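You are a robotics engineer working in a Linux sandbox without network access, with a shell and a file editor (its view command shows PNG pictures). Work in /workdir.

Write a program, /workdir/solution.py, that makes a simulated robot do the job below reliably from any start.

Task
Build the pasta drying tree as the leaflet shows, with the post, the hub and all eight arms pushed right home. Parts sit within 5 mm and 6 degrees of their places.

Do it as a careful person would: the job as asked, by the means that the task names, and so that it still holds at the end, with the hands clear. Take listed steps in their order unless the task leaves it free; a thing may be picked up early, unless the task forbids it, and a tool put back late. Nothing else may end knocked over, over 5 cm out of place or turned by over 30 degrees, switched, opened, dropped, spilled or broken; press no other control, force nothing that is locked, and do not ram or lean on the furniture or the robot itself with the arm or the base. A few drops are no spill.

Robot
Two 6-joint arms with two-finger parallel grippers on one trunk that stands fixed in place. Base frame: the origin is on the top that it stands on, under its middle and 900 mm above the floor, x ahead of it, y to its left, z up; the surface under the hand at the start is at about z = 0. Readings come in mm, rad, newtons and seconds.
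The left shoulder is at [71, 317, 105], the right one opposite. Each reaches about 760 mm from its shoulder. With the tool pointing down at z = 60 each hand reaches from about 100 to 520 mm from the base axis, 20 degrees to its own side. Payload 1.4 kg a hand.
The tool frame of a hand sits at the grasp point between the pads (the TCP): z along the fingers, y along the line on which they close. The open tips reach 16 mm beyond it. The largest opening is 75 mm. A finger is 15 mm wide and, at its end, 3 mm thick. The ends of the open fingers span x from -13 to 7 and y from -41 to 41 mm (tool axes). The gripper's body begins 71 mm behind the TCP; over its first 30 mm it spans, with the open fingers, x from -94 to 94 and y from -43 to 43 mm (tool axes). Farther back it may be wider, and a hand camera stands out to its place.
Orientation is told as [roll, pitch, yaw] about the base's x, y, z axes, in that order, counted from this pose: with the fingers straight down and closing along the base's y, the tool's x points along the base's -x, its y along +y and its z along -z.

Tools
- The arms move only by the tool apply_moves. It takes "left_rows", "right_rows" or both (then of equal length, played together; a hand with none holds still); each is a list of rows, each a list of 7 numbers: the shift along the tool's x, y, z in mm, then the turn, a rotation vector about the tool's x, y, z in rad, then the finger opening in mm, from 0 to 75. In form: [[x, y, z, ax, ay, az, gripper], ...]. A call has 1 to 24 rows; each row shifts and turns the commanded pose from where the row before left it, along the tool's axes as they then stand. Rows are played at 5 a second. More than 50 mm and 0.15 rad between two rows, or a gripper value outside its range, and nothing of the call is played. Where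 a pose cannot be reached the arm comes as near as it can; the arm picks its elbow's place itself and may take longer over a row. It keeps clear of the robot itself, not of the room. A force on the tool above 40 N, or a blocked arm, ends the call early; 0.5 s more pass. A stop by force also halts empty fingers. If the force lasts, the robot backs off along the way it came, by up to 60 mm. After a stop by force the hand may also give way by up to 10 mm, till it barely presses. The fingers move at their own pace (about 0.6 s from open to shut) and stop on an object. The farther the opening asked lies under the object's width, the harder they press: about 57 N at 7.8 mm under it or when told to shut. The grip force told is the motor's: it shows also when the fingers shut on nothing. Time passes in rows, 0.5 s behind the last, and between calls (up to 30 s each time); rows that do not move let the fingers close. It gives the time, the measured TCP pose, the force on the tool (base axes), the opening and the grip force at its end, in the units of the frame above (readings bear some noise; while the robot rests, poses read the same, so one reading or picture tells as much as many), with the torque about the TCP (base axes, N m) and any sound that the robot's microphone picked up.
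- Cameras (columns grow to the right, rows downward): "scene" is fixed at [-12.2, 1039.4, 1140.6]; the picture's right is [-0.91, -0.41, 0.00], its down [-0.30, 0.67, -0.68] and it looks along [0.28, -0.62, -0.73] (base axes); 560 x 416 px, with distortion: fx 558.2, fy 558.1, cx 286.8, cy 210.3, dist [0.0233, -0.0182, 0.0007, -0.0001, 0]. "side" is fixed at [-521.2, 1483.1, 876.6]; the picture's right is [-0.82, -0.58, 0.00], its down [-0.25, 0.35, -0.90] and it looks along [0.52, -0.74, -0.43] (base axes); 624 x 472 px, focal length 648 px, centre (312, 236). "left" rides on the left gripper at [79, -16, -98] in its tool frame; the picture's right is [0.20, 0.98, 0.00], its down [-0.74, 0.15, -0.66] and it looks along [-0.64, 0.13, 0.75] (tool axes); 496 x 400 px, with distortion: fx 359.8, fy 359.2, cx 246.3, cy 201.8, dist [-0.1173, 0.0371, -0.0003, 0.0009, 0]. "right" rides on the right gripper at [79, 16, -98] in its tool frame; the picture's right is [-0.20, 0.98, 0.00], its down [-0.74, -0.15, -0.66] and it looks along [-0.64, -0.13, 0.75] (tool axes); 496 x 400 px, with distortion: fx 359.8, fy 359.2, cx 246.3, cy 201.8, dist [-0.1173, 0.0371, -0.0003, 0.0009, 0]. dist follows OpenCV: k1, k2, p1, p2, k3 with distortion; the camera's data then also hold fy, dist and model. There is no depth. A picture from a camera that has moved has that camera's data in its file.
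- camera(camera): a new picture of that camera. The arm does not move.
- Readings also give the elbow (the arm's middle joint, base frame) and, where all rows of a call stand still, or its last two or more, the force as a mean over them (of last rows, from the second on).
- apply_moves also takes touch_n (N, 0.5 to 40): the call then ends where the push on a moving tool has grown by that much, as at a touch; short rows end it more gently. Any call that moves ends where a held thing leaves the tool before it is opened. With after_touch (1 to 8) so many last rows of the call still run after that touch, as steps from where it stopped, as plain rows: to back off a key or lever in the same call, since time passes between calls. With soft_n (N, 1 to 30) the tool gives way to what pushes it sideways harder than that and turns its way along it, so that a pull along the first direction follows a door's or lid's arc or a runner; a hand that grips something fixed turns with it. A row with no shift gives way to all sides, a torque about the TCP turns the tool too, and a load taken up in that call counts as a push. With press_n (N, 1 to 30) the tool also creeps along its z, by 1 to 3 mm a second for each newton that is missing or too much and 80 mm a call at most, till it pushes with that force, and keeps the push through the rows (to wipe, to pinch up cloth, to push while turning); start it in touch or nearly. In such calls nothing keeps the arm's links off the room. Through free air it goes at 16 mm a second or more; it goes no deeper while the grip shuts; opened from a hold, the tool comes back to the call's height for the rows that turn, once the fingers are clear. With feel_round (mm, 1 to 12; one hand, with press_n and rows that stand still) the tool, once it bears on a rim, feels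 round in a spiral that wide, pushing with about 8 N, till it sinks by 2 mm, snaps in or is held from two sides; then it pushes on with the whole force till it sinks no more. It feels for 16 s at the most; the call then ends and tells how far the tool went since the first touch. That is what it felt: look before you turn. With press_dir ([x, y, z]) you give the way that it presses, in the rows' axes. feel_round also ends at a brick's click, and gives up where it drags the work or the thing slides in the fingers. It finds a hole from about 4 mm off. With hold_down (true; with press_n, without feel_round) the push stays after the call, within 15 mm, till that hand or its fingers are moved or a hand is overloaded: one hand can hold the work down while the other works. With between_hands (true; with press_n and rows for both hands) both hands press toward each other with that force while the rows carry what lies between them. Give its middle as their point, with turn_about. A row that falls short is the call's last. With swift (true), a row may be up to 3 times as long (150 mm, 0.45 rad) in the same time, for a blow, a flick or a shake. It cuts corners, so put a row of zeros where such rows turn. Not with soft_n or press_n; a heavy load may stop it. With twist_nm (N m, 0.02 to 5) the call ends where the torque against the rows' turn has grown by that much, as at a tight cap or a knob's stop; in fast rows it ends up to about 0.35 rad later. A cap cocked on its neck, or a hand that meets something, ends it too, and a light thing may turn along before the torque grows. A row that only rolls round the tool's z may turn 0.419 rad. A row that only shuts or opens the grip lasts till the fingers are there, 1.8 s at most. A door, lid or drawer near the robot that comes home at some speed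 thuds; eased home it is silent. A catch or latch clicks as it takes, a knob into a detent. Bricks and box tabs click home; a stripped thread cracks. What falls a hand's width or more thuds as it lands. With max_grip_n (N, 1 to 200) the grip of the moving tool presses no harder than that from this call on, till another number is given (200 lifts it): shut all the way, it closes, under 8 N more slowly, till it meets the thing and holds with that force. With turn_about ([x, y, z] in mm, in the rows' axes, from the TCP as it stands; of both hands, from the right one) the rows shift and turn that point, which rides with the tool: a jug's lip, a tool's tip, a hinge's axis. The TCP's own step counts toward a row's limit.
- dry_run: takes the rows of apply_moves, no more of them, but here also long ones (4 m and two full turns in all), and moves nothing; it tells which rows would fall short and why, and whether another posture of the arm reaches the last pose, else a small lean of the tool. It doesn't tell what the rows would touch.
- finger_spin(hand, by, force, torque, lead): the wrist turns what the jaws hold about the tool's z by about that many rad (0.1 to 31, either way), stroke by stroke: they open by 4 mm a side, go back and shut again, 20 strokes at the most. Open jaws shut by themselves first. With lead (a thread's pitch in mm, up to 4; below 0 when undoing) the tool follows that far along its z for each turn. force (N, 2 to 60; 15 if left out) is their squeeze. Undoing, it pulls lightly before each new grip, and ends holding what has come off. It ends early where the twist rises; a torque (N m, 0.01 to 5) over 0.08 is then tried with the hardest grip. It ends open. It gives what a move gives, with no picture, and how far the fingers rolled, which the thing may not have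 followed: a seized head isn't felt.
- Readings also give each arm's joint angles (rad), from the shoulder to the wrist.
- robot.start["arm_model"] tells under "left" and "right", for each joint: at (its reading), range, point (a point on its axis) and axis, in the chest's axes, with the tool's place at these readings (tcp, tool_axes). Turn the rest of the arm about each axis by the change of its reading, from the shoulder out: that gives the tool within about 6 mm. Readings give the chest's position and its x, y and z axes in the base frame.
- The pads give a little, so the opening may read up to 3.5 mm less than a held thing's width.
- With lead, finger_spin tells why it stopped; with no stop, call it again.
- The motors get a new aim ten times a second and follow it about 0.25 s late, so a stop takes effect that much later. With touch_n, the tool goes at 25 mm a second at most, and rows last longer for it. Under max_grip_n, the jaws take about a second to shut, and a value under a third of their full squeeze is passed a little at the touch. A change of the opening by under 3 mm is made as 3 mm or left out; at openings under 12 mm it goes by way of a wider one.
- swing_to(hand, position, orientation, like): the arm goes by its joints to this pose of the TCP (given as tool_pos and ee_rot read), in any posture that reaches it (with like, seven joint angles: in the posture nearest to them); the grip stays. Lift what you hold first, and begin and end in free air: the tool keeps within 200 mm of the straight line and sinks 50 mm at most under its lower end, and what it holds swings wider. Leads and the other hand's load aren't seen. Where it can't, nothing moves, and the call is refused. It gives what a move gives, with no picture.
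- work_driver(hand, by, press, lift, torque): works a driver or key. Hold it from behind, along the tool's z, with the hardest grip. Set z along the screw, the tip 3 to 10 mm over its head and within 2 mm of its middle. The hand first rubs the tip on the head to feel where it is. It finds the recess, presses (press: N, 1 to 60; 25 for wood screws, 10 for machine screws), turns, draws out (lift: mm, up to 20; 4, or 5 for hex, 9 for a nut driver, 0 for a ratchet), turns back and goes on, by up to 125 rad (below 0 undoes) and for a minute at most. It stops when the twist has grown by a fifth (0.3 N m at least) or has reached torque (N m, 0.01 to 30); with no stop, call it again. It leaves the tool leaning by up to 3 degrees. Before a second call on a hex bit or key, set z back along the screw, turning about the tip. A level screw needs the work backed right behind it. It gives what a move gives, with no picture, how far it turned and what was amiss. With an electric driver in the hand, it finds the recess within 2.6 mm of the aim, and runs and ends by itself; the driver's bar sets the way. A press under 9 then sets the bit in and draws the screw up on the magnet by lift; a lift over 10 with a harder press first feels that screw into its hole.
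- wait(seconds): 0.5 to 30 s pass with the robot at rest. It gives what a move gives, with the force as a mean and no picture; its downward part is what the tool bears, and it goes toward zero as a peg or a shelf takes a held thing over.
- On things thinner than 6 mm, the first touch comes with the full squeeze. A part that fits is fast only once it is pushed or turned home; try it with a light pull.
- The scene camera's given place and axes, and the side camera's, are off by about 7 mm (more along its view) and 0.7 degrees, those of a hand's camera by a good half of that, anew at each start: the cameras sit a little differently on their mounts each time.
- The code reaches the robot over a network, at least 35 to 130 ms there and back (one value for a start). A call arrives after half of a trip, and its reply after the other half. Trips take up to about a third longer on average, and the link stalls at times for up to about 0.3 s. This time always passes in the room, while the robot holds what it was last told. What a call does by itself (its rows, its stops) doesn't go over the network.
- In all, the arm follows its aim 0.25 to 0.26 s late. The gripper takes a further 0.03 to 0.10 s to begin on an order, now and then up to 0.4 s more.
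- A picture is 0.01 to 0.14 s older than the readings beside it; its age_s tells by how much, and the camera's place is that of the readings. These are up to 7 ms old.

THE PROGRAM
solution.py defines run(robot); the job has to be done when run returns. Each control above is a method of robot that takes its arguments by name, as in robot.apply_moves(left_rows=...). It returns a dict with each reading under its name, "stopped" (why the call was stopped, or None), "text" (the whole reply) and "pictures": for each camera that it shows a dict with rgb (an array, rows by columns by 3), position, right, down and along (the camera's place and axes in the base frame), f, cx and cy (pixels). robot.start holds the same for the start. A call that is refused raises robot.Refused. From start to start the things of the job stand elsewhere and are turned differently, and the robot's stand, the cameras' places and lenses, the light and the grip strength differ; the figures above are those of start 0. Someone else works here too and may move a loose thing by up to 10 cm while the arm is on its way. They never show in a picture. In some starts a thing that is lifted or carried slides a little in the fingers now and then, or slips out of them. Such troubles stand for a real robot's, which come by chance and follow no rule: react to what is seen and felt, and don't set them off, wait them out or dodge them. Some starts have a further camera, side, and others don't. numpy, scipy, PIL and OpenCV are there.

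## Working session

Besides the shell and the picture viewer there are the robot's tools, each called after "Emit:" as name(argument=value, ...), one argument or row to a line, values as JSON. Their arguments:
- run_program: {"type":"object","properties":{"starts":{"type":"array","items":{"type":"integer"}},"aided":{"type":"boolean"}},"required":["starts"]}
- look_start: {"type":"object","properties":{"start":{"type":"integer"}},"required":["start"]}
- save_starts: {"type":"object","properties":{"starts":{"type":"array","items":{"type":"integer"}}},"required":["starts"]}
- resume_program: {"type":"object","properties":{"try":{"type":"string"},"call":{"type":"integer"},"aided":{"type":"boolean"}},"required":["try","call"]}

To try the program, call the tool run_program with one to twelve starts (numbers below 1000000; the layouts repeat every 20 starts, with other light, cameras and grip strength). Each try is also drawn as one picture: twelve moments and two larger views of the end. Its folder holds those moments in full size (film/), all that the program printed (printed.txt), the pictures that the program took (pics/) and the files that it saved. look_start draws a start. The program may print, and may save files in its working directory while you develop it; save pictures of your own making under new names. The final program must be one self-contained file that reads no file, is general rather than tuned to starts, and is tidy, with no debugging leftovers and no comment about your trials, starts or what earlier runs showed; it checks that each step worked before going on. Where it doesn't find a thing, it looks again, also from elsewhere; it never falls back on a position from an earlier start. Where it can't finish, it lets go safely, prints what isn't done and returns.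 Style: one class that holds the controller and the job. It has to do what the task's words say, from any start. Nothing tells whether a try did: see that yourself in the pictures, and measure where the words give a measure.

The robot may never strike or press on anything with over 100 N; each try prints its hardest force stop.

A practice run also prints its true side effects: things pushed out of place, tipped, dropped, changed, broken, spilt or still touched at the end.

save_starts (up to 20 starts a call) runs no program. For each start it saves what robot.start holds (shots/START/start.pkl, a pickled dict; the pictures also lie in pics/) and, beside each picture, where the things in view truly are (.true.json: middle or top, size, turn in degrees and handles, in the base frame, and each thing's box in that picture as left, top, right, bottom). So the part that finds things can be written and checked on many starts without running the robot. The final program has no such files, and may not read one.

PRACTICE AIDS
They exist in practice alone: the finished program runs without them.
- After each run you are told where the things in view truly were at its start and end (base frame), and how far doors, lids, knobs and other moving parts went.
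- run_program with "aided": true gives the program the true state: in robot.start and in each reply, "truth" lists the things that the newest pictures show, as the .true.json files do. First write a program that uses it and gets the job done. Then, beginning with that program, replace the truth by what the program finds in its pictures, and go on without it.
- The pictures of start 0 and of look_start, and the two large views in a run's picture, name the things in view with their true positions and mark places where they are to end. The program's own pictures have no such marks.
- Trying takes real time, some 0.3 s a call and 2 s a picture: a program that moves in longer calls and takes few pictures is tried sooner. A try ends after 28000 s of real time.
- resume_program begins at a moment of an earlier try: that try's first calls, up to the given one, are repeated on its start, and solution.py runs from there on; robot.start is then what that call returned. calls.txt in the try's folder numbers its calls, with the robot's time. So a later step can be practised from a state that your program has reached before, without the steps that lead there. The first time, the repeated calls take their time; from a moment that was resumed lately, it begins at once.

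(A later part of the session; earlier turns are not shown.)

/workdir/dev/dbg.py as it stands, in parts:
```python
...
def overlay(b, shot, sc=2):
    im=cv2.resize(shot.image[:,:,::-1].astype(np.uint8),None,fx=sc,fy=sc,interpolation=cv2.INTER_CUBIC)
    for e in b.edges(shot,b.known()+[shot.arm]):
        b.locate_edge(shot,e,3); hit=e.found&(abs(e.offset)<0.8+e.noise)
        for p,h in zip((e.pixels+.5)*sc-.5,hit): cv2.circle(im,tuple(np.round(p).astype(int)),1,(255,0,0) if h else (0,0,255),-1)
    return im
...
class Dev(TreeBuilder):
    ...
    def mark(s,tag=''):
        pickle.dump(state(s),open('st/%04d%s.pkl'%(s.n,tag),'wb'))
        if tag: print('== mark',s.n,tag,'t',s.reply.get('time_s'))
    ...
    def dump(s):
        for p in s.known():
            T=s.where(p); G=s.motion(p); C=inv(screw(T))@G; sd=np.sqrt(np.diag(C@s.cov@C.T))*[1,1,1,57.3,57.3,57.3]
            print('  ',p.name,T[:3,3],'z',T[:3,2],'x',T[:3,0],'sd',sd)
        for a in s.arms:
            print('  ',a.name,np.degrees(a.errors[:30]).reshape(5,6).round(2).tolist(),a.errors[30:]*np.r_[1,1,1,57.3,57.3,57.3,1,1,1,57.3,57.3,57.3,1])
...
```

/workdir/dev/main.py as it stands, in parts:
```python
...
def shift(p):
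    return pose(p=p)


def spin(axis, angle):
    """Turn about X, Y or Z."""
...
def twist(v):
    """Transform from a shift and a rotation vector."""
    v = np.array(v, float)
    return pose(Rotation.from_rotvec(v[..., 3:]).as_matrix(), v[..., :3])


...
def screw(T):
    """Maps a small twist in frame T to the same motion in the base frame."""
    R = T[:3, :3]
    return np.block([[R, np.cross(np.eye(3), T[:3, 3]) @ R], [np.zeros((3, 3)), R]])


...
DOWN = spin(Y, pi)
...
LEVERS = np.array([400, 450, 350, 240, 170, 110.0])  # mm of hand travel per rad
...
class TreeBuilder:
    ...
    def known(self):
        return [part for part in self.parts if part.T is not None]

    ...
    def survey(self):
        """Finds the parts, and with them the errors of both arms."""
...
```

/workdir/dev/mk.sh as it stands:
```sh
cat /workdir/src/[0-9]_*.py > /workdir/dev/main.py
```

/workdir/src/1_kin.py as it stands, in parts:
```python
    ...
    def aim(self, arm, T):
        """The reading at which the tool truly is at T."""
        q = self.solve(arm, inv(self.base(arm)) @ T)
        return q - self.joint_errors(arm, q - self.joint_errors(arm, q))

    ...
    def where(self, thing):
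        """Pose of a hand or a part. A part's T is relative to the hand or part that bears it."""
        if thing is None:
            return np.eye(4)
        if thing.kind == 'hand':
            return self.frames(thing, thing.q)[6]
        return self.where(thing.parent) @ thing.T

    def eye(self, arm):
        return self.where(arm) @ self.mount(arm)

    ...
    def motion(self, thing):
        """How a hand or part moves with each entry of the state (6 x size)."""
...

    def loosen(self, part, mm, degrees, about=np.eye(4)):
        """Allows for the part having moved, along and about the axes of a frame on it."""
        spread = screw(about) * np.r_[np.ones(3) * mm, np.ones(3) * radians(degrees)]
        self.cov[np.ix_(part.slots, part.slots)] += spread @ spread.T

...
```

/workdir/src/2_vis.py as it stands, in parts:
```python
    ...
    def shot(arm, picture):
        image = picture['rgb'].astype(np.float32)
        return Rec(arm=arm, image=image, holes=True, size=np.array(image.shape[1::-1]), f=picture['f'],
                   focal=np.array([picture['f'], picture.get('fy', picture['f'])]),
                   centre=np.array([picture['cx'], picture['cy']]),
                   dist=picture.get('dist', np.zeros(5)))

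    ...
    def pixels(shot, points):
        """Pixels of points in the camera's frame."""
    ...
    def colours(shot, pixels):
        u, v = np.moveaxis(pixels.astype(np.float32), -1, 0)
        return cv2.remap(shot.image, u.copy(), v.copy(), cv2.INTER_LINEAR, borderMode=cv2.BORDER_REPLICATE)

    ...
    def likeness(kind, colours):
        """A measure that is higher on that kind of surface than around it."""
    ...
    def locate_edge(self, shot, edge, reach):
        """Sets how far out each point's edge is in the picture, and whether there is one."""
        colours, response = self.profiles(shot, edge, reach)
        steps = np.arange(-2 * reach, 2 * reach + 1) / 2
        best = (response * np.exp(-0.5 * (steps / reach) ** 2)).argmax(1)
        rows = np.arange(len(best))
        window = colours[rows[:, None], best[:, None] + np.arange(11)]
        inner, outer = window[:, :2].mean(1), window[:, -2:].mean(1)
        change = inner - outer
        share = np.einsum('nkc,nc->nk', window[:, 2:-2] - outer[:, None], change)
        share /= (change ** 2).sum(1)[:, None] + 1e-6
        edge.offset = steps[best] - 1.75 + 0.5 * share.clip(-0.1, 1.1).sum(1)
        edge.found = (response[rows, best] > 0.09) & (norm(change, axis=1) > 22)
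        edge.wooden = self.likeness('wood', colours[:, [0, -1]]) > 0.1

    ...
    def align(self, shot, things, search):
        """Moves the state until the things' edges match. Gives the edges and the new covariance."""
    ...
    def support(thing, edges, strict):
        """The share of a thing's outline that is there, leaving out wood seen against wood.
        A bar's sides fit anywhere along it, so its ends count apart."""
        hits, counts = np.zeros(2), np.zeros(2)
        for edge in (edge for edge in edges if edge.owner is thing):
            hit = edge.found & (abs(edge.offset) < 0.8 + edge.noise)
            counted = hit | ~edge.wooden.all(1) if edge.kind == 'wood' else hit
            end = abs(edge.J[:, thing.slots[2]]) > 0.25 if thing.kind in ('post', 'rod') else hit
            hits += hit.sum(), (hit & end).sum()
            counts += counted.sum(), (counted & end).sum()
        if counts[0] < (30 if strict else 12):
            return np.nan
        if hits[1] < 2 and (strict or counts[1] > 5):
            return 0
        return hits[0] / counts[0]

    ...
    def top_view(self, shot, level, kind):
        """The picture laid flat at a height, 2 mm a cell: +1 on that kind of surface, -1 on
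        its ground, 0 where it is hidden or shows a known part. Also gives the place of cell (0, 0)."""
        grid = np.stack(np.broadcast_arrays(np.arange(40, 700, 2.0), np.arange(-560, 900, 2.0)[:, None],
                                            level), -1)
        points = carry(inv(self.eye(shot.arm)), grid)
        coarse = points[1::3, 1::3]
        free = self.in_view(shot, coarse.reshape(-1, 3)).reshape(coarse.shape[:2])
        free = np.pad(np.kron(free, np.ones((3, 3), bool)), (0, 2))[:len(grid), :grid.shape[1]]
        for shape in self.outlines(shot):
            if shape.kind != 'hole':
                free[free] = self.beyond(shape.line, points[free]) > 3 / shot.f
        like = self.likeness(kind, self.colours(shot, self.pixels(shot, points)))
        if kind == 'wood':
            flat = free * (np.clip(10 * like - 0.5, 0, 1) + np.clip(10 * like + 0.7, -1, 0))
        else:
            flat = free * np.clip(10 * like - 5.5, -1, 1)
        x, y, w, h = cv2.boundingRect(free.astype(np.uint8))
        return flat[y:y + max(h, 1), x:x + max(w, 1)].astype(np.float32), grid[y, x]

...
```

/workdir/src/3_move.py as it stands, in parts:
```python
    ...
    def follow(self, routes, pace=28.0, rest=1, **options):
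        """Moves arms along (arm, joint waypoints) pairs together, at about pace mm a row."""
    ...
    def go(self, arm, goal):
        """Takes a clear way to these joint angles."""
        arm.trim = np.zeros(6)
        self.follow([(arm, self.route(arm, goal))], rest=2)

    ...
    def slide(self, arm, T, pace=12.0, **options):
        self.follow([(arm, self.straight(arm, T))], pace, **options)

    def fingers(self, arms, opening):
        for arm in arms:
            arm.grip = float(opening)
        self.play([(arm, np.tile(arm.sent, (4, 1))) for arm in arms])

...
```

View /workdir/start0/pics/000_scene.png

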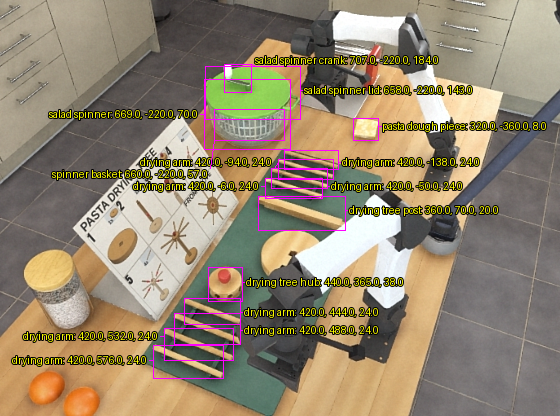

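```bash
cd /workdir && cat tmp/wb.py; cat tmp/o1.txt tmp/o9.txt; ls tmp/b/st | head -80; ls shots/0 shots/0/pics; cat shots/0/pics/*scene.true.json | head -c 3000
```

```text
import sys; sys.path.insert(0,'/workdir/dev')
from dbg import *
class R: pass
for i in range(20):
    R.start=pickle.load(open(f'shots/{i}/start.pkl','rb')); b=TreeBuilder(R); t=''
    for arm in b.arms:
        sh=b.shot(arm,R.start['pictures'][arm.name]); ok=b.fit(sh,[arm])[0]
        P=np.array([[7,s*(37.5+y),z] for s in(-1,1) for z in np.linspace(-48,-25,8) for y in np.linspace(5,11,4)])
        px=b.pixels(sh,carry(inv(b.mount(arm)),P)); c=np.median(b.colours(sh,px[None])[0],0)
        im=cv2.blur(sh.image,(5,5)); L0=b.likeness('wood',im); g=(im[...,1]>im[...,0]*1.12)&(im[...,1]>60)&(im[...,2]>im[...,1]*.72); w=(L0>.2)&(im.sum(2)>450)
        L=b.likeness('wood',im*c.mean()/c)
        t+='  %s %s fing %s green %.2f>%.2f wood %.2f>%.2f'%(arm.name[0],len(ok),c,np.median(L0[g]) if g.sum()>500 else np.nan,np.median(L[g]) if g.sum()>500 else np.nan,np.median(L0[w]),np.median(L[w]))
    print(i,t)
[] [ 0.66 -2.32 -5.34  0.    0.    0.  ]
[] [-5.09  0.87 -9.29  0.   -0.    0.  ]
look 1 l foot0:new  1.8s
look 2 l foot0:3.3  2.1s
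look 3 l foot0:0.7  1.0s
look 4 l foot0:2.4 rod3:new  1.3s
look 5 l foot0:0.4 hub2:new rod3:1.9  2.4s
look 6 l foot0:1.2 hub2:1.5  1.3s
look 7 l foot0:0.7 hub2:0.8  1.1s
look 8 l foot0:0.6 hub2:0.9  1.4s
look 9 l foot0:3.0 hub2:4.1  1.2s
look 10 l foot0:3.7 hub2:5.3 rod3:5.7  1.3s
look 11 l foot0:2.6 hub2:3.2  1.2s
look 12 l foot0:0.3  1.1s
look 13 l foot0:1.4 hub2:2.2  1.1s
look 14 l foot0:0.5 hub2:0.4  1.2s
look 15 l foot0:0.2 hub2:0.9  1.3s
look 16 l foot0:1.1 post1:new hub2:1.8 rod3:2.0  1.9s
look 17 l foot0:1.3 post1:6.4 hub2:1.1  1.0s
look 18 l foot0:1.3 post1:1.6 hub2:1.8  1.0s
look 19 l foot0:0.6 post1:0.7  1.1s
look 20 l foot0:0.3 post1:0.1 hub2:0.4  0.9s
look 21 l foot0:0.7 post1:1.1 hub2:0.9  0.8s
look 22 l foot0:0.5 post1:0.7 hub2:0.5  0.9s
look 23 l foot0:0.5 post1:0.5  1.0s
look 24 l foot0:1.0 post1:1.3 rod4:new  1.0s
look 25 l foot0:2.1 post1:2.6 hub2:1.9 rod4:4.0  1.7s
look 26 l foot0:0.9 post1:1.6 hub2:0.8 rod4:1.8  1.3s
look 27 l foot0:1.0 post1:1.3 hub2:0.9 rod3:1.2 rod4:1.4  1.5s
look 28 l foot0:2.2 post1:2.9 hub2:2.5 rod4:3.3  1.7s
look 29 l foot0:1.1 post1:1.3 hub2:1.3 rod4:1.5  1.2s
look 30 l foot0:0.5 post1:0.7 hub2:0.8 rod4:1.0  1.2s
look 31 l foot0:1.1 hub2:1.2  0.9s
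look 32 l foot0:0.8 post1:1.2 rod4:1.6  1.0s
look 33 l foot0:0.8 post1:1.0 hub2:0.6 rod4:1.2  1.1s
look 34 l foot0:1.1 post1:0.8 hub2:1.6 rod4:0.8  1.3s
look 35 l foot0:1.3 post1:1.7 hub2:1.5  0.7s
look 36 l foot0:1.1 post1:1.3 hub2:1.1 rod4:1.5  1.1s
look 37 r foot0:7.4 post1:8.0 rod4:9.9 rod5:new rod6:new  1.2s
look 38 r foot0:3.1 post1:2.8 rod4:2.7 rod5:5.8 rod6:4.5  1.2s
look 39 r foot0:2.1 post1:2.2 hub2:1.3 rod4:2.2 rod5:2.5 rod6:2.2  1.2s
look 40 r foot0:3.7 post1:3.3 hub2:4.1 rod4:3.2 rod5:3.2 rod6:3.2  1.1s
look 41 r foot0:0.1 post1:0.1 hub2:0.2 rod4:0.0  0.9s
look 42 r foot0:2.0 post1:1.6 rod4:1.6  0.8s
look 43 r foot0:2.1 post1:1.6 hub2:2.5 rod4:1.4  1.0s
look 44 r foot0:0.4 post1:0.4 hub2:0.5 rod3:0.3  1.1s
look 45 r foot0:0.9 post1:0.7 hub2:0.9 rod4:0.5  1.0s
look 46 r foot0:0.7 post1:0.7 hub2:0.8 rod3:0.8  1.1s
look 47 r foot0:1.2 post1:0.9 hub2:1.5 rod3:1.8  1.0s
look 48 r foot0:2.3 post1:1.6 hub2:2.9 rod3:3.3 rod4:1.3 rod5:0.8  1.5s
look 49 r foot0:1.4 post1:1.2 hub2:1.8 rod4:1.2 rod6:1.2  1.5s
look 50 r foot0:1.5 post1:1.1 rod4:1.1 rod5:0.9 rod6:1.0  1.6s
look 51 r foot0:1.1 post1:0.8 hub2:1.3 rod3:1.6 rod4:0.7  1.6s
look 52 r foot0:0.6 post1:0.4 hub2:0.9 rod3:1.1 rod4:0.4 rod5:0.4 rod6:0.4  1.6s
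   foot 0 [334.36 170.02   7.84] z [ 0. -0.  1.] x [ 1.    0.01 -0.  ] sd [1.11 1.38 0.47 0.13 0.14 0.52]
   post 1 [368.55  19.45  20.72] z [-1.    0.01 -0.  ] x [ 0. -0. -1.] sd [0.57 1.31 1.81 0.41 0.15 0.19]
   hub 2 [495.1  274.82   9.18] z [ 0. -0.  1.] x [ 0.99  0.15 -0.  ] sd [1.06 1.54 0.68 0.15 0.17 0.44]
   rod 3 [430.44 393.48  26.25] z [ 1.   -0.01 -0.  ] x [-0.    0.01 -1.  ] sd [0.8  1.34 1.64 0.42 0.2  1.86]
   rod 4 [428.18 -56.61  24.73] z [ 1. -0.  0.] x [ 0.    0.05 -1.  ] sd [0.71 1.32 2.28 0.41 0.15 1.65]
   rod 5 [ 427.88 -144.86   24.7 ] z [ 1. -0. -0.] x [-0.   -0.01 -1.  ] sd [0.89 1.33 2.86 0.42 0.22 1.88]
   rod 6 [ 428.18 -100.74   24.76] z [ 1. -0.  0.] x [ 0.   -0.01 -1.  ] sd [0.79 1.33 2.57 0.42 0.2  1.79]
   left [[-0.77, 0.21, -0.18, -3.99, 0.1, -0.09], [0.0, 0.09, 0.14, 0.37, 1.11, -0.01], [0.0, 0.01, -0.0, 0.17, 0.17, -0.03], [-0.11, -0.05, -0.01, 0.01, 0.01, -0.04], [0.0, 0.0, -0.0, -0.0, 0.0, -0.0]] [-3.67  2.72  3.48 -0.12 -1.3   0.21 -0.28 -2.22 -4.79  0.37  0.55  0.02 -0.14]
   right [[-0.43, 0.2, 0.44, 0.1, 0.33, -2.57], [0.0, 0.05, 0.02, 0.48, 0.83, 0.06], [0.0, 0.01, 0.01, 0.09, 0.14, 0.14], [-0.08, -0.04, 0.01, -0.02, 0.02, -0.02], [0.0, 0.0, 0.0, -0.0, -0.0, 0.01]] [ 9.98  3.95  0.51 -0.   -1.03 -0.23 -4.61  0.81 -9.35 -0.01 -0.23  0.21 -0.08]
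[] [-2.27 -0.52  3.06  0.   -0.   -0.01]
[] [ 1.07  4.16  9.92 -0.    0.   -0.  ]
look 1 l foot0:new  3.0s
look 2 l foot0:6.1  0.7s
look 3 l foot0:1.8  0.6s
look 4 l foot0:1.2  1.5s
look 5 l foot0:1.3  0.8s
look 6 l foot0:0.4  0.7s
look 7 l foot0:0.6  0.9s
look 8 l foot0:0.3 hub2:new  2.5s
look 9 l foot0:0.9 hub2:0.4  1.5s
look 10 l foot0:0.6 hub2:1.1  1.9s
look 11 l foot0:0.7 hub2:1.3  1.1s
look 12 l foot0:0.3 hub2:0.7  1.1s
look 13 l foot0:0.6  1.3s
look 14 l foot0:0.7  0.9s
look 15 l foot0:0.5  1.1s
look 16 l foot0:0.6  0.9s
look 17 l foot0:0.6  0.9s
look 18 l foot0:0.3 hub2:0.6  1.1s
look 19 l foot0:0.8 hub2:0.8  0.9s
look 20 l foot0:0.5 hub2:0.5  0.9s
look 21 l foot0:0.2  1.1s
look 22 l foot0:0.1 hub2:0.2  1.4s
look 23 l foot0:0.7  1.0s
look 24 l foot0:1.2 post1:new hub2:1.4  2.0s
look 25 l foot0:0.2 hub2:0.3  0.8s
look 26 l foot0:0.3  0.8s
look 27 l foot0:0.3 LOST ['post 1'] 1.6s
look 28 l foot0:0.3 hub2:0.6  1.0s
look 29 l foot0:0.4 hub2:0.6  2.0s
look 30 l foot0:0.1 hub2:0.4  1.3s
look 31 l foot0:0.3 hub2:0.9  1.8s
look 32 l foot0:0.4 hub2:0.7  1.9s
look 33 l foot0:0.3 hub2:0.4  1.0s
look 34 l foot0:0.4 hub2:0.5  1.3s
look 35 l foot0:0.6 hub2:0.7  2.0s
look 36 l foot0:0.6 hub2:0.6  1.2s
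look 37 r foot0:10.6 hub2:10.7  1.8s
look 38 r foot0:6.3 hub2:9.2  1.5s
look 39 r foot0:1.5 hub2:2.5  1.4s
look 40 r foot0:4.9 hub2:5.5  1.5s
look 41 r foot0:0.6 hub2:1.1  1.4s
look 42 r foot0:1.2 hub2:1.4  1.5s
look 43 r foot0:1.5  0.9s
look 44 r foot0:0.7 hub2:0.7  1.2s
look 45 r foot0:1.7  1.2s
look 46 r foot0:2.2 hub2:2.4  1.7s
look 47 r foot0:0.7 hub2:0.7  2.0s
look 48 r foot0:0.2 hub2:0.4  1.5s
look 49 r foot0:0.6 hub2:0.7  2.2s
look 50 r foot0:0.6  1.4s
look 51 r   1.4s
look 52 r foot0:0.7  0.7s
   foot 0 [274.27 261.65   8.06] z [0. 0. 1.] x [ 1.    0.02 -0.  ] sd [3.19 2.11 0.49 0.14 0.14 0.59]
   hub 2 [391.26 406.     9.33] z [-0.  0.  1.] x [ 1.   -0.01  0.  ] sd [3.54 2.05 0.69 0.17 0.18 0.53]
   left [[0.26, 0.34, -0.67, 0.55, -2.89, -0.35], [0.0, -0.0, -0.02, 0.49, 0.42, 0.01], [0.0, 0.01, -0.02, 0.09, 0.17, 0.03], [-0.1, -0.02, 0.01, -0.0, -0.03, -0.01], [0.0, 0.0, -0.0, 0.0, 0.0, 0.0]] [-1.21 -3.12  0.01  0.08 -0.24  0.05 -2.27 -0.58  3.    0.08 -0.21 -0.36  0.32]
   right [[-0.32, 0.58, 0.14, -0.2, -0.22, -0.81], [0.0, 0.03, 0.0, 0.47, 0.51, 0.03], [0.0, 0.02, 0.0, 0.02, 0.12, 0.07], [-0.08, -0.01, 0.03, 0.01, 0.02, -0.02], [-0.0, -0.0, -0.0, -0.0, -0.0, 0.0]] [-5.58 -7.77  1.19  0.29 -0.88 -0.11  1.11  4.06  9.85 -0.2   0.01 -0.18  0.05]
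0000.pkl
0001.pkl
0002.pkl
0003.pkl
0004.pkl
0005.pkl
0006.pkl
0007.pkl
0008.pkl
0009.pkl
0010.pkl
0011.pkl
0012.pkl
0013.pkl
0014.pkl
0015.pkl
0016.pkl
0017.pkl
0018.pkl
0019.pkl
0020.pkl
0021.pkl
0022.pkl
0023.pkl
0024.pkl
0025.pkl
0026.pkl
0027.pkl
0028.pkl
0029.pkl
0030.pkl
0031.pkl
0032.pkl
0033.pkl
0034.pkl
0035.pkl
0036.pkl
0037.pkl
0038.pkl
0039.pkl
0040.pkl
0041.pkl
0042.pkl
0043.pkl
0044.pkl
0045.pkl
0046.pkl
0047.pkl
0048.pkl
0049.pkl
0050.pkl
0051.pkl
shots/0:
pics
start.pkl

shots/0/pics:
000_left.json
000_left.png
000_left.true.json
000_right.json
000_right.png
000_right.true.json
000_scene.json
000_scene.png
000_scene.true.json
000_side.json
000_side.png
000_side.true.json
{"time_s": 0.0, "things": [{"name": "drying tree post", "centre": [360.0, 70.0, 20.0], "size": [24.0, 24.0, 260.0], "yaw": -90.0, "tilt": 90, "foot_top_z": [8.0, 32.0], "box": [258, 196, 345, 230]}, {"name": "drying tree hub", "centre": [440.0, 365.0, 38.0], "size": [78.0, 78.0, 60.0], "yaw": -90.0, "tilt": 0, "foot_top_z": [8.0, 68.0], "box": [208, 267, 242, 301]}, {"name": "drying arm", "centre": [420.0, 444.0, 24.0], "size": [12.0, 12.0, 170.0], "yaw": -90.0, "tilt": 90, "foot_top_z": [17.0, 31.0], "box": [184, 298, 240, 324]}, {"name": "drying arm", "centre": [420.0, 488.0, 24.0], "size": [12.0, 12.0, 170.0], "yaw": -90.0, "tilt": 90, "foot_top_z": [17.0, 31.0], "box": [174, 313, 240, 344]}, {"name": "drying arm", "centre": [420.0, 532.0, 24.0], "size": [12.0, 12.0, 170.0], "yaw": -90.0, "tilt": 90, "foot_top_z": [17.0, 31.0], "box": [164, 328, 233, 360]}, {"name": "drying arm", "centre": [420.0, 576.0, 24.0], "size": [12.0, 12.0, 170.0], "yaw": -90.0, "tilt": 90, "foot_top_z": [17.0, 31.0], "box": [153, 345, 223, 378]}, {"name": "drying arm", "centre": [420.0, -6.0, 24.0], "size": [12.0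, 12.0, 170.0], "yaw": -90.0, "tilt": 90, "foot_top_z": [17.0, 31.0], "box": [265, 178, 322, 198]}, {"name": "drying arm", "centre": [420.0, -50.0, 24.0], "size": [12.0, 12.0, 170.0], "yaw": -90.0, "tilt": 90, "foot_top_z": [17.0, 31.0], "box": [271, 168, 327, 188]}, {"name": "drying arm", "centre": [420.0, -94.0, 24.0], "size": [12.0, 12.0, 170.0], "yaw": -90.0, "tilt": 90, "foot_top_z": [17.0, 31.0], "box": [278, 159, 333, 179]}, {"name": "drying arm", "centre": [420.0, -138.0, 24.0], "size": [12.0, 12.0, 170.0], "yaw": -90.0, "tilt": 90, "foot_top_z": [17.0, 31.0], "box": [284, 150, 338, 169]}, {"name": "pasta dough piece", "centre": [320.0, -360.0, 8.0], "size": [85.0, 70.0, 16.0], "yaw": 100.0, "tilt": 0, "foot_top_z": [0.0, 16.0], "box": [353, 118, 378, 140]}, {"name": "salad spinner lid", "centre": [658.0, -220.0, 143.0], "handles": [[506.0, -220.0, 143.0]], "moves": "turns", "axis": [0.0, 1.0, 0.0], "pivot": [798.0, -220.0, 142.0], "now": -0.0, "shut_open": [0.0, 100.0], "box": [205, 66, 300, 119]}, {"name": "spinner basket", "centre": [660.0, -220.0, 57.0], "moves": "turns", "axis": [0.0, 0.0, 1.0], "pivot": [660.0, -220.0, 20.0], "now": 0.0, "shut_open": [0.0, 360.0], "box": [214, 109, 284, 140]}, {"name": "salad spinner", "centre": [669.0, -220.0, 70.0], "size": [256.0, 273.0, 140.0], "yaw": -90.0, "tilt": 0, "foot_top_z": [0.0, 140.0], "box": [204, 79, 290, 149]}, {"name": "bean cup", "centre": [289.0, 799.0, 35.0], "size": [109.0, 64.0, 70.0], "yaw": 120.0, "tilt": 0, "foot_top_z": [0.0, 70.0]}, {"name": "salad spinner crank", "centre": [707.0, -220.0, 184.0], "handles": [[725.0, -220.0, 197.0]], "moves": "turns", "axis": [0.0, 0.0, -1.0], "pivot": [660.0, -220.0, 149.0], "now": 0.0, "shut_open": [0.0, 360.0], "box": [224, 64, 251, 92]}]}
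```

```bash
cd /workdir && export OMP_NUM_THREADS=1 && python - <<'E'
import re
s=open('src/2_vis.py').read()
s=s.replace("""        like = self.likeness(kind, self.colours(shot, self.pixels(shot, points)))
        if kind == 'wood':
            flat = free * (np.clip(10 * like - 0.5, 0, 1) + np.clip(10 * like + 0.7, -1, 0))
        else:
""","""        colours = self.colours(shot, self.pixels(shot, points))
        like = self.likeness(kind, colours)
        if kind == 'wood':
            green = -self.likeness('red', colours)
            flat = free * (np.clip(10 * like - 0.5, 0, 1) - np.clip(15 * green - 0.6, 0, 1))
        else:
""")
s=s.replace("colours[:, [0, -1]]) > 0.1","colours[:, [0, -1]]) > 0.16")
open('src/2_vis.py','w').write(s)
E
sh dev/mk.sh
cat > tmp/d27.py <<'E'
import sys; sys.path.insert(0,'/workdir/dev')
from dbg import *
os.chdir('/workdir/tmp')
log=pickle.load(open('/workdir/runs/005_start9/log.pkl','rb'))
cams=[(kw,r) for n,kw,r in log if n=='camera' and kw['camera'] in ('left','right')]
class R: start=log[0][2]; Refused=Exception
b=Dev(R,'/workdir/tmp/b/st/0026.pkl')
sh=b.shot(b.left,cams[26][1]['pictures']['left'])
im0=overlay(b,sh)
edges,cov=b.align(sh,b.known(),True)
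print([(p.name,b.support(p,edges,False)) for p in b.known()])
cv2.imwrite('m.png',np.hstack([im0,overlay(b,sh)]))
E
python tmp/d27.py
```

```text
[('foot 0', np.float64(1.0)), ('post 1', 0), ('hub 2', nan)]
```

View /workdir/tmp/m.png

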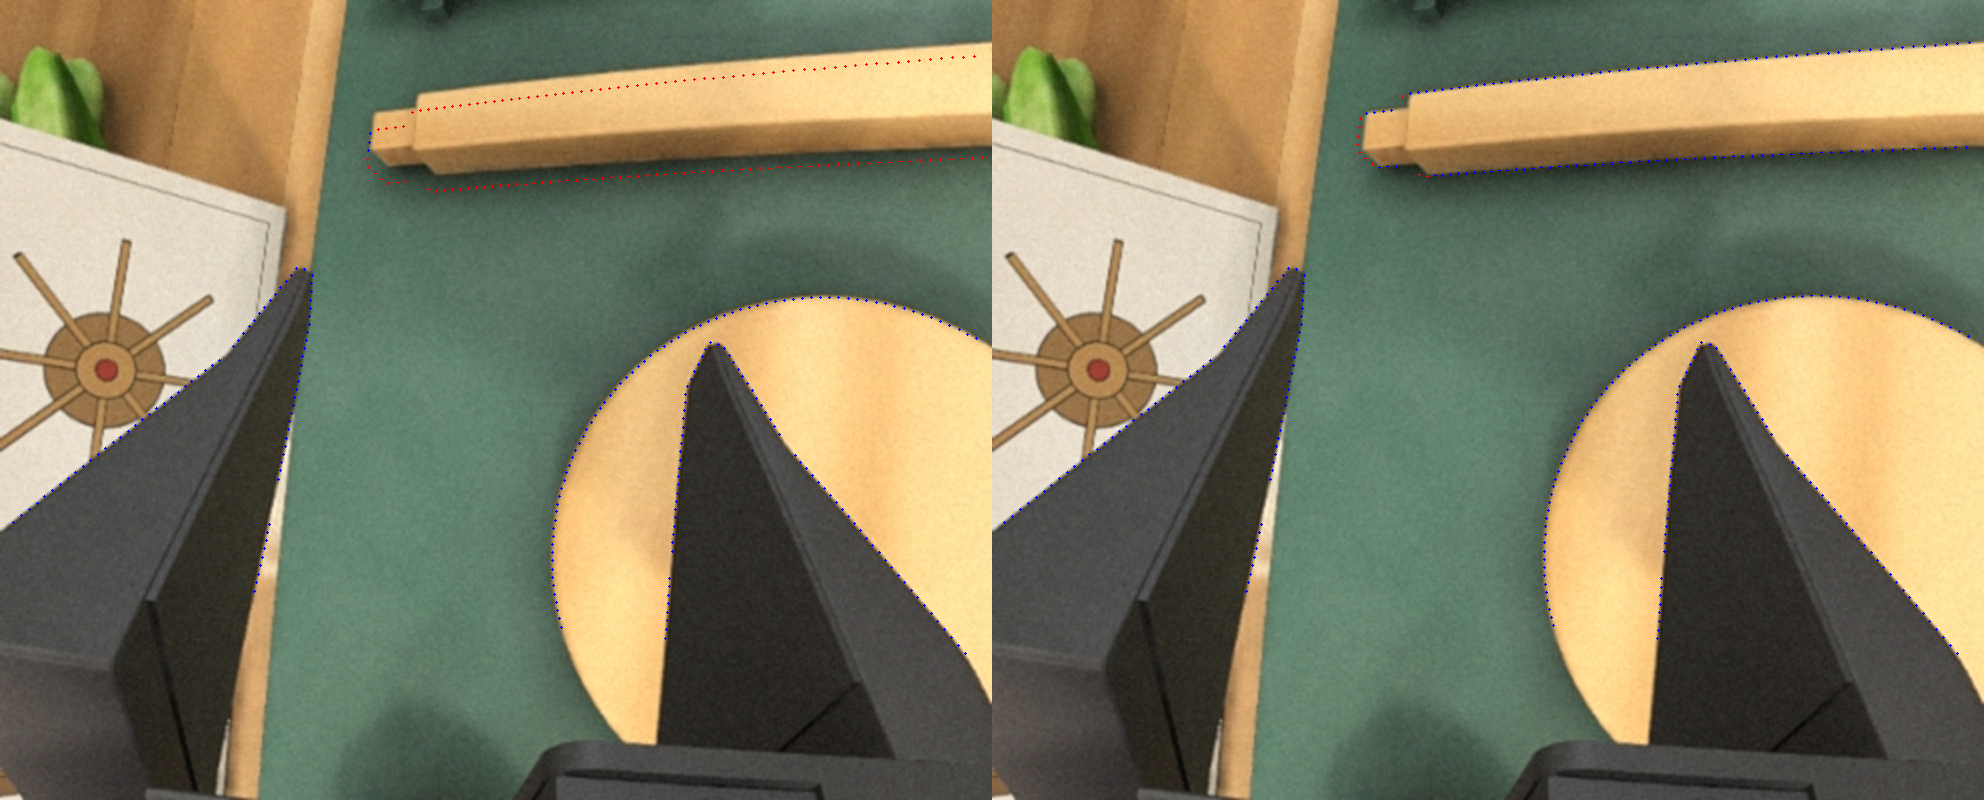

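```bash
cd /workdir && export OMP_NUM_THREADS=1 && python - <<'E'
s=open('src/2_vis.py').read()
s=s.replace("""            hits += hit.sum(), (hit & end).sum()
""","""            hits += hit.sum(), (edge.found & (abs(edge.offset) < 2.5) & end).sum()
""")
open('src/2_vis.py','w').write(s)
s=open('src/1_kin.py').read()
s=s.replace('''    def loosen(self, part, mm''','''    def attach(self, part, parent, turn=np.eye(4)):
        """Lets another hand or part bear a part. A turn renames the axes of a symmetric part."""
        T = self.where(part) @ turn
        A = np.eye(self.size)
        A[part.slots] = inv(screw(T)) @ (self.motion(part) - self.motion(parent))
        self.cov = A @ self.cov @ A.T
        part.parent, part.T = parent, inv(self.where(parent)) @ T

    def loosen(self, part, mm''')
open('src/1_kin.py','w').write(s)
s=open('src/3_move.py').read()
s=s.replace('''    def fingers(self''','''    def settle(self, arms, tolerance=0.3):
        """Friction holds the joints short of their goals: trims the commands until they arrive."""
        for _ in range(6):
            misses = [arm.goal - arm.q for arm in arms]
            if abs(np.array(misses) * LEVERS).max() < tolerance:
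                break
            for arm, miss in zip(arms, misses):
                arm.trim = arm.trim + miss
            self.follow([(arm, [arm.goal]) for arm in arms])

    def fingers(self''')
open('src/3_move.py','w').write(s)
E
sh dev/mk.sh
cat > solution.py <<'E'
import sys; sys.path.insert(0,'/workdir/dev')
from dbg import *
@guard
def run(robot,box):
    b=Dev(robot); box.append(b)
    b.survey(); b.mark('survey'); b.dump()
    arm=b.right
    T=shift([330,-50,90])@spin(Y,-0.2)@DOWN
    b.go(arm,b.aim(arm,T))
    rng=np.random.default_rng(1)
    for k in range(14):
        T2=T@twist(rng.normal(size=6)*[1,1,1,.004,.004,.004]*(1 if k%2 else 3))
        b.slide(arm,T2)
        for j in range(5):
            print(k,j,'miss',(arm.goal-arm.q)*LEVERS,'cmd-q',(arm.sent-arm.q)*LEVERS)
            arm.trim=arm.trim+arm.goal-arm.q
            b.follow([(arm,[arm.goal])])
E
```

```text
(no output)
```

Emit:
run_program(
  starts=[1],
  aided=true,
)

```text
start 1: the program ran to its end; ended at 129 s after 101 calls; force stops 0; side effects: none; picture: runs/008_start1/film.png
truly, at the start (base frame, mm): drying tree post middle [360.0, 20.0, 20.0], turned -90.0 degrees; drying tree hub middle [485.0, 276.0, 38.0], turned 10.0 degrees; drying arm middle [420.0, 394.0, 24.0], turned -90.0 degrees; drying arm middle [420.0, 438.0, 24.0], turned -90.0 degrees; drying arm middle [420.0, 482.0, 24.0], turned -90.0 degrees; drying arm middle [420.0, 526.0, 24.0], turned -90.0 degrees; drying arm middle [420.0, -56.0, 24.0], turned -90.0 degrees; drying arm middle [420.0, -100.0, 24.0], turned -90.0 degrees; drying arm middle [420.0, -144.0, 24.0], turned -90.0 degrees; drying arm middle [420.0, -188.0, 24.0], turned -90.0 degrees; green pastry board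 middle [365.0, 170.0, 12.0], turned -90.0 degrees; drying tree foot middle [325.0, 170.0, 21.0], turned -90.0 degrees; pasta dough piece middle [320.0, -410.0, 8.0], turned 100.0 degrees; drying tree leaflet middle [640.0, 250.0, 133.0], turned -90.0 degrees; salad spinner lid middle [658.0, -270.0, 143.0], turned to -0.0 degrees (shut 0.0, open 100.0); spinner basket middle [660.0, -270.0, 57.0], turned to 0.0 degrees (shut 0.0, open 360.0)
truly, at the end (base frame, mm): drying tree post middle [360.0, 20.0, 20.0], turned -90.0 degrees; drying tree hub middle [485.0, 276.0, 38.0], turned 10.0 degrees; drying arm middle [420.0, 394.0, 24.0], turned -90.0 degrees; drying arm middle [420.0, 438.0, 24.0], turned -90.0 degrees; drying arm middle [420.0, 482.0, 24.0], turned -90.0 degrees; drying arm middle [420.0, 526.0, 24.0], turned -90.0 degrees; drying arm middle [420.0, -56.0, 24.0], turned -90.0 degrees; drying arm middle [420.0, -100.0, 24.0], turned -90.0 degrees; drying arm middle [420.0, -144.0, 24.0], turned -90.0 degrees; drying arm middle [420.0, -188.0, 24.0], turned -90.0 degrees; drying tree foot middle [325.0, 170.0, 21.0], turned -90.0 degrees; green pastry board middle [365.0, 170.0, 12.0], turned -90.0 degrees; washed lettuce heart middle [688.0, -13.0, 16.0], turned 102.0 degrees; pasta dough piece middle [320.0, -410.0, 8.0], turned 100.0 degrees; bean cup middle [289.0, 749.0, 35.0], turned 120.0 degrees; spinner basket middle [660.0, -270.0, 57.0], turned to 0.0 degrees (shut 0.0, open 360.0)
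truly, parts that move: salad spinner lid turns from 0 (shut) to 100 (open) degrees: -0 at the start, -0 to -0 on the way, -0 at the end; spinner basket turns from 0 (shut) to 360 (open) degrees: 0 at the start, 0 to 0 on the way, 0 at the end; salad spinner crank turns from 0 (shut) to 360 (open) degrees: 0 at the start, 0 to 0 on the way, 0 at the end
ne {"right joints allow a turn about the tool's z of": [1.222, -2.967]}
11 2 miss [ 0.74  0.66 -2.83  0.5  -0.06  0.16] cmd-q [ 0.39  0.13 -0.27  0.52 -0.72  0.54]
   ! 87 None {"right joints allow a turn about the tool's z of": [1.222, -2.967]}
11 3 miss [ 0.15  0.1  -0.07 -0.29 -0.39  0.05] cmd-q [ 0.54  0.23 -0.34  0.23 -1.11  0.59]
   ! 88 None {"right joints allow a turn about the tool's z of": [1.222, -2.967]}
11 4 miss [ 0.76 -0.75  1.94 -0.37 -0.27  0.06] cmd-q [ 1.3  -0.52  1.61 -0.15 -1.37  0.64]
   ! 89 None {"right joints allow a turn about the tool's z of": [1.222, -2.967]}
   ! 90 None {"right joints allow a turn about the tool's z of": [1.222, -2.967]}
12 0 miss [-0.81  0.37  0.27 -0.34  0.73 -0.79] cmd-q [ 0.49 -0.15  1.88 -0.49 -0.64 -0.15]
   ! 91 None {"right joints allow a turn about the tool's z of": [1.222, -2.967]}
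12 1 miss [-0.16 -0.81  0.75 -0.58  0.61 -0.33] cmd-q [ 0.33 -0.96  2.63 -1.07 -0.03 -0.48]
   ! 92 None {"right joints allow a turn about the tool's z of": [1.222, -2.967]}
12 2 miss [ 0.06 -0.57 -1.83  0.03  0.64  0.09] cmd-q [ 0.39 -1.53  0.8  -1.04  0.61 -0.39]
   ! 93 None {"right joints allow a turn about the tool's z of": [1.222, -2.967]}
12 3 miss [ 1.17 -0.57  1.21 -0.14 -0.8   0.51] cmd-q [ 1.55 -2.1   2.01 -1.18 -0.19  0.11]
   ! 94 None {"right joints allow a turn about the tool's z of": [1.222, -2.967]}
12 4 miss [ 0.44 -0.28  0.89 -0.1  -0.78  0.42] cmd-q [ 1.99 -2.38  2.91 -1.28 -0.97  0.53]
   ! 95 None {"right joints allow a turn about the tool's z of": [1.222, -2.967]}
   ! 96 None {"right joints allow a turn about the tool's z of": [1.222, -2.967]}
13 0 miss [-2.34 -3.16  2.02 -2.15  1.24  0.06] cmd-q [-0.34 -5.54  4.92 -3.43  0.27  0.58]
   ! 97 None {"right joints allow a turn about the tool's z of": [1.222, -2.967]}
13 1 miss [-0.41  4.05 -3.38  1.08  0.04 -0.39] cmd-q [-0.76 -1.49  1.54 -2.35  0.31  0.19]
   ! 98 None {"right joints allow a turn about the tool's z of": [1.222, -2.967]}
13 2 miss [-0.58  1.71 -0.77  1.55  0.28 -0.36] cmd-q [-1.33  0.22  0.77 -0.8   0.59 -0.17]
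   ! 99 None {"right joints allow a turn about the tool's z of": [1.222, -2.967]}
13 3 miss [ 1.24  0.74 -0.26  0.56 -0.59 -0.29] cmd-q [-0.09  0.96  0.5  -0.25  0.   -0.46]
   ! 100 None {"right joints allow a turn about the tool's z of": [1.222, -2.967]}
13 4 miss [ 0.85 -0.89  0.87 -0.25 -0.45  0.08] cmd-q [ 0.76  0.07  1.37 -0.5  -0.45 -0.38]
   ! 101 None {"right joints allow a turn about the tool's z of": [1.222, -2.967]}
```

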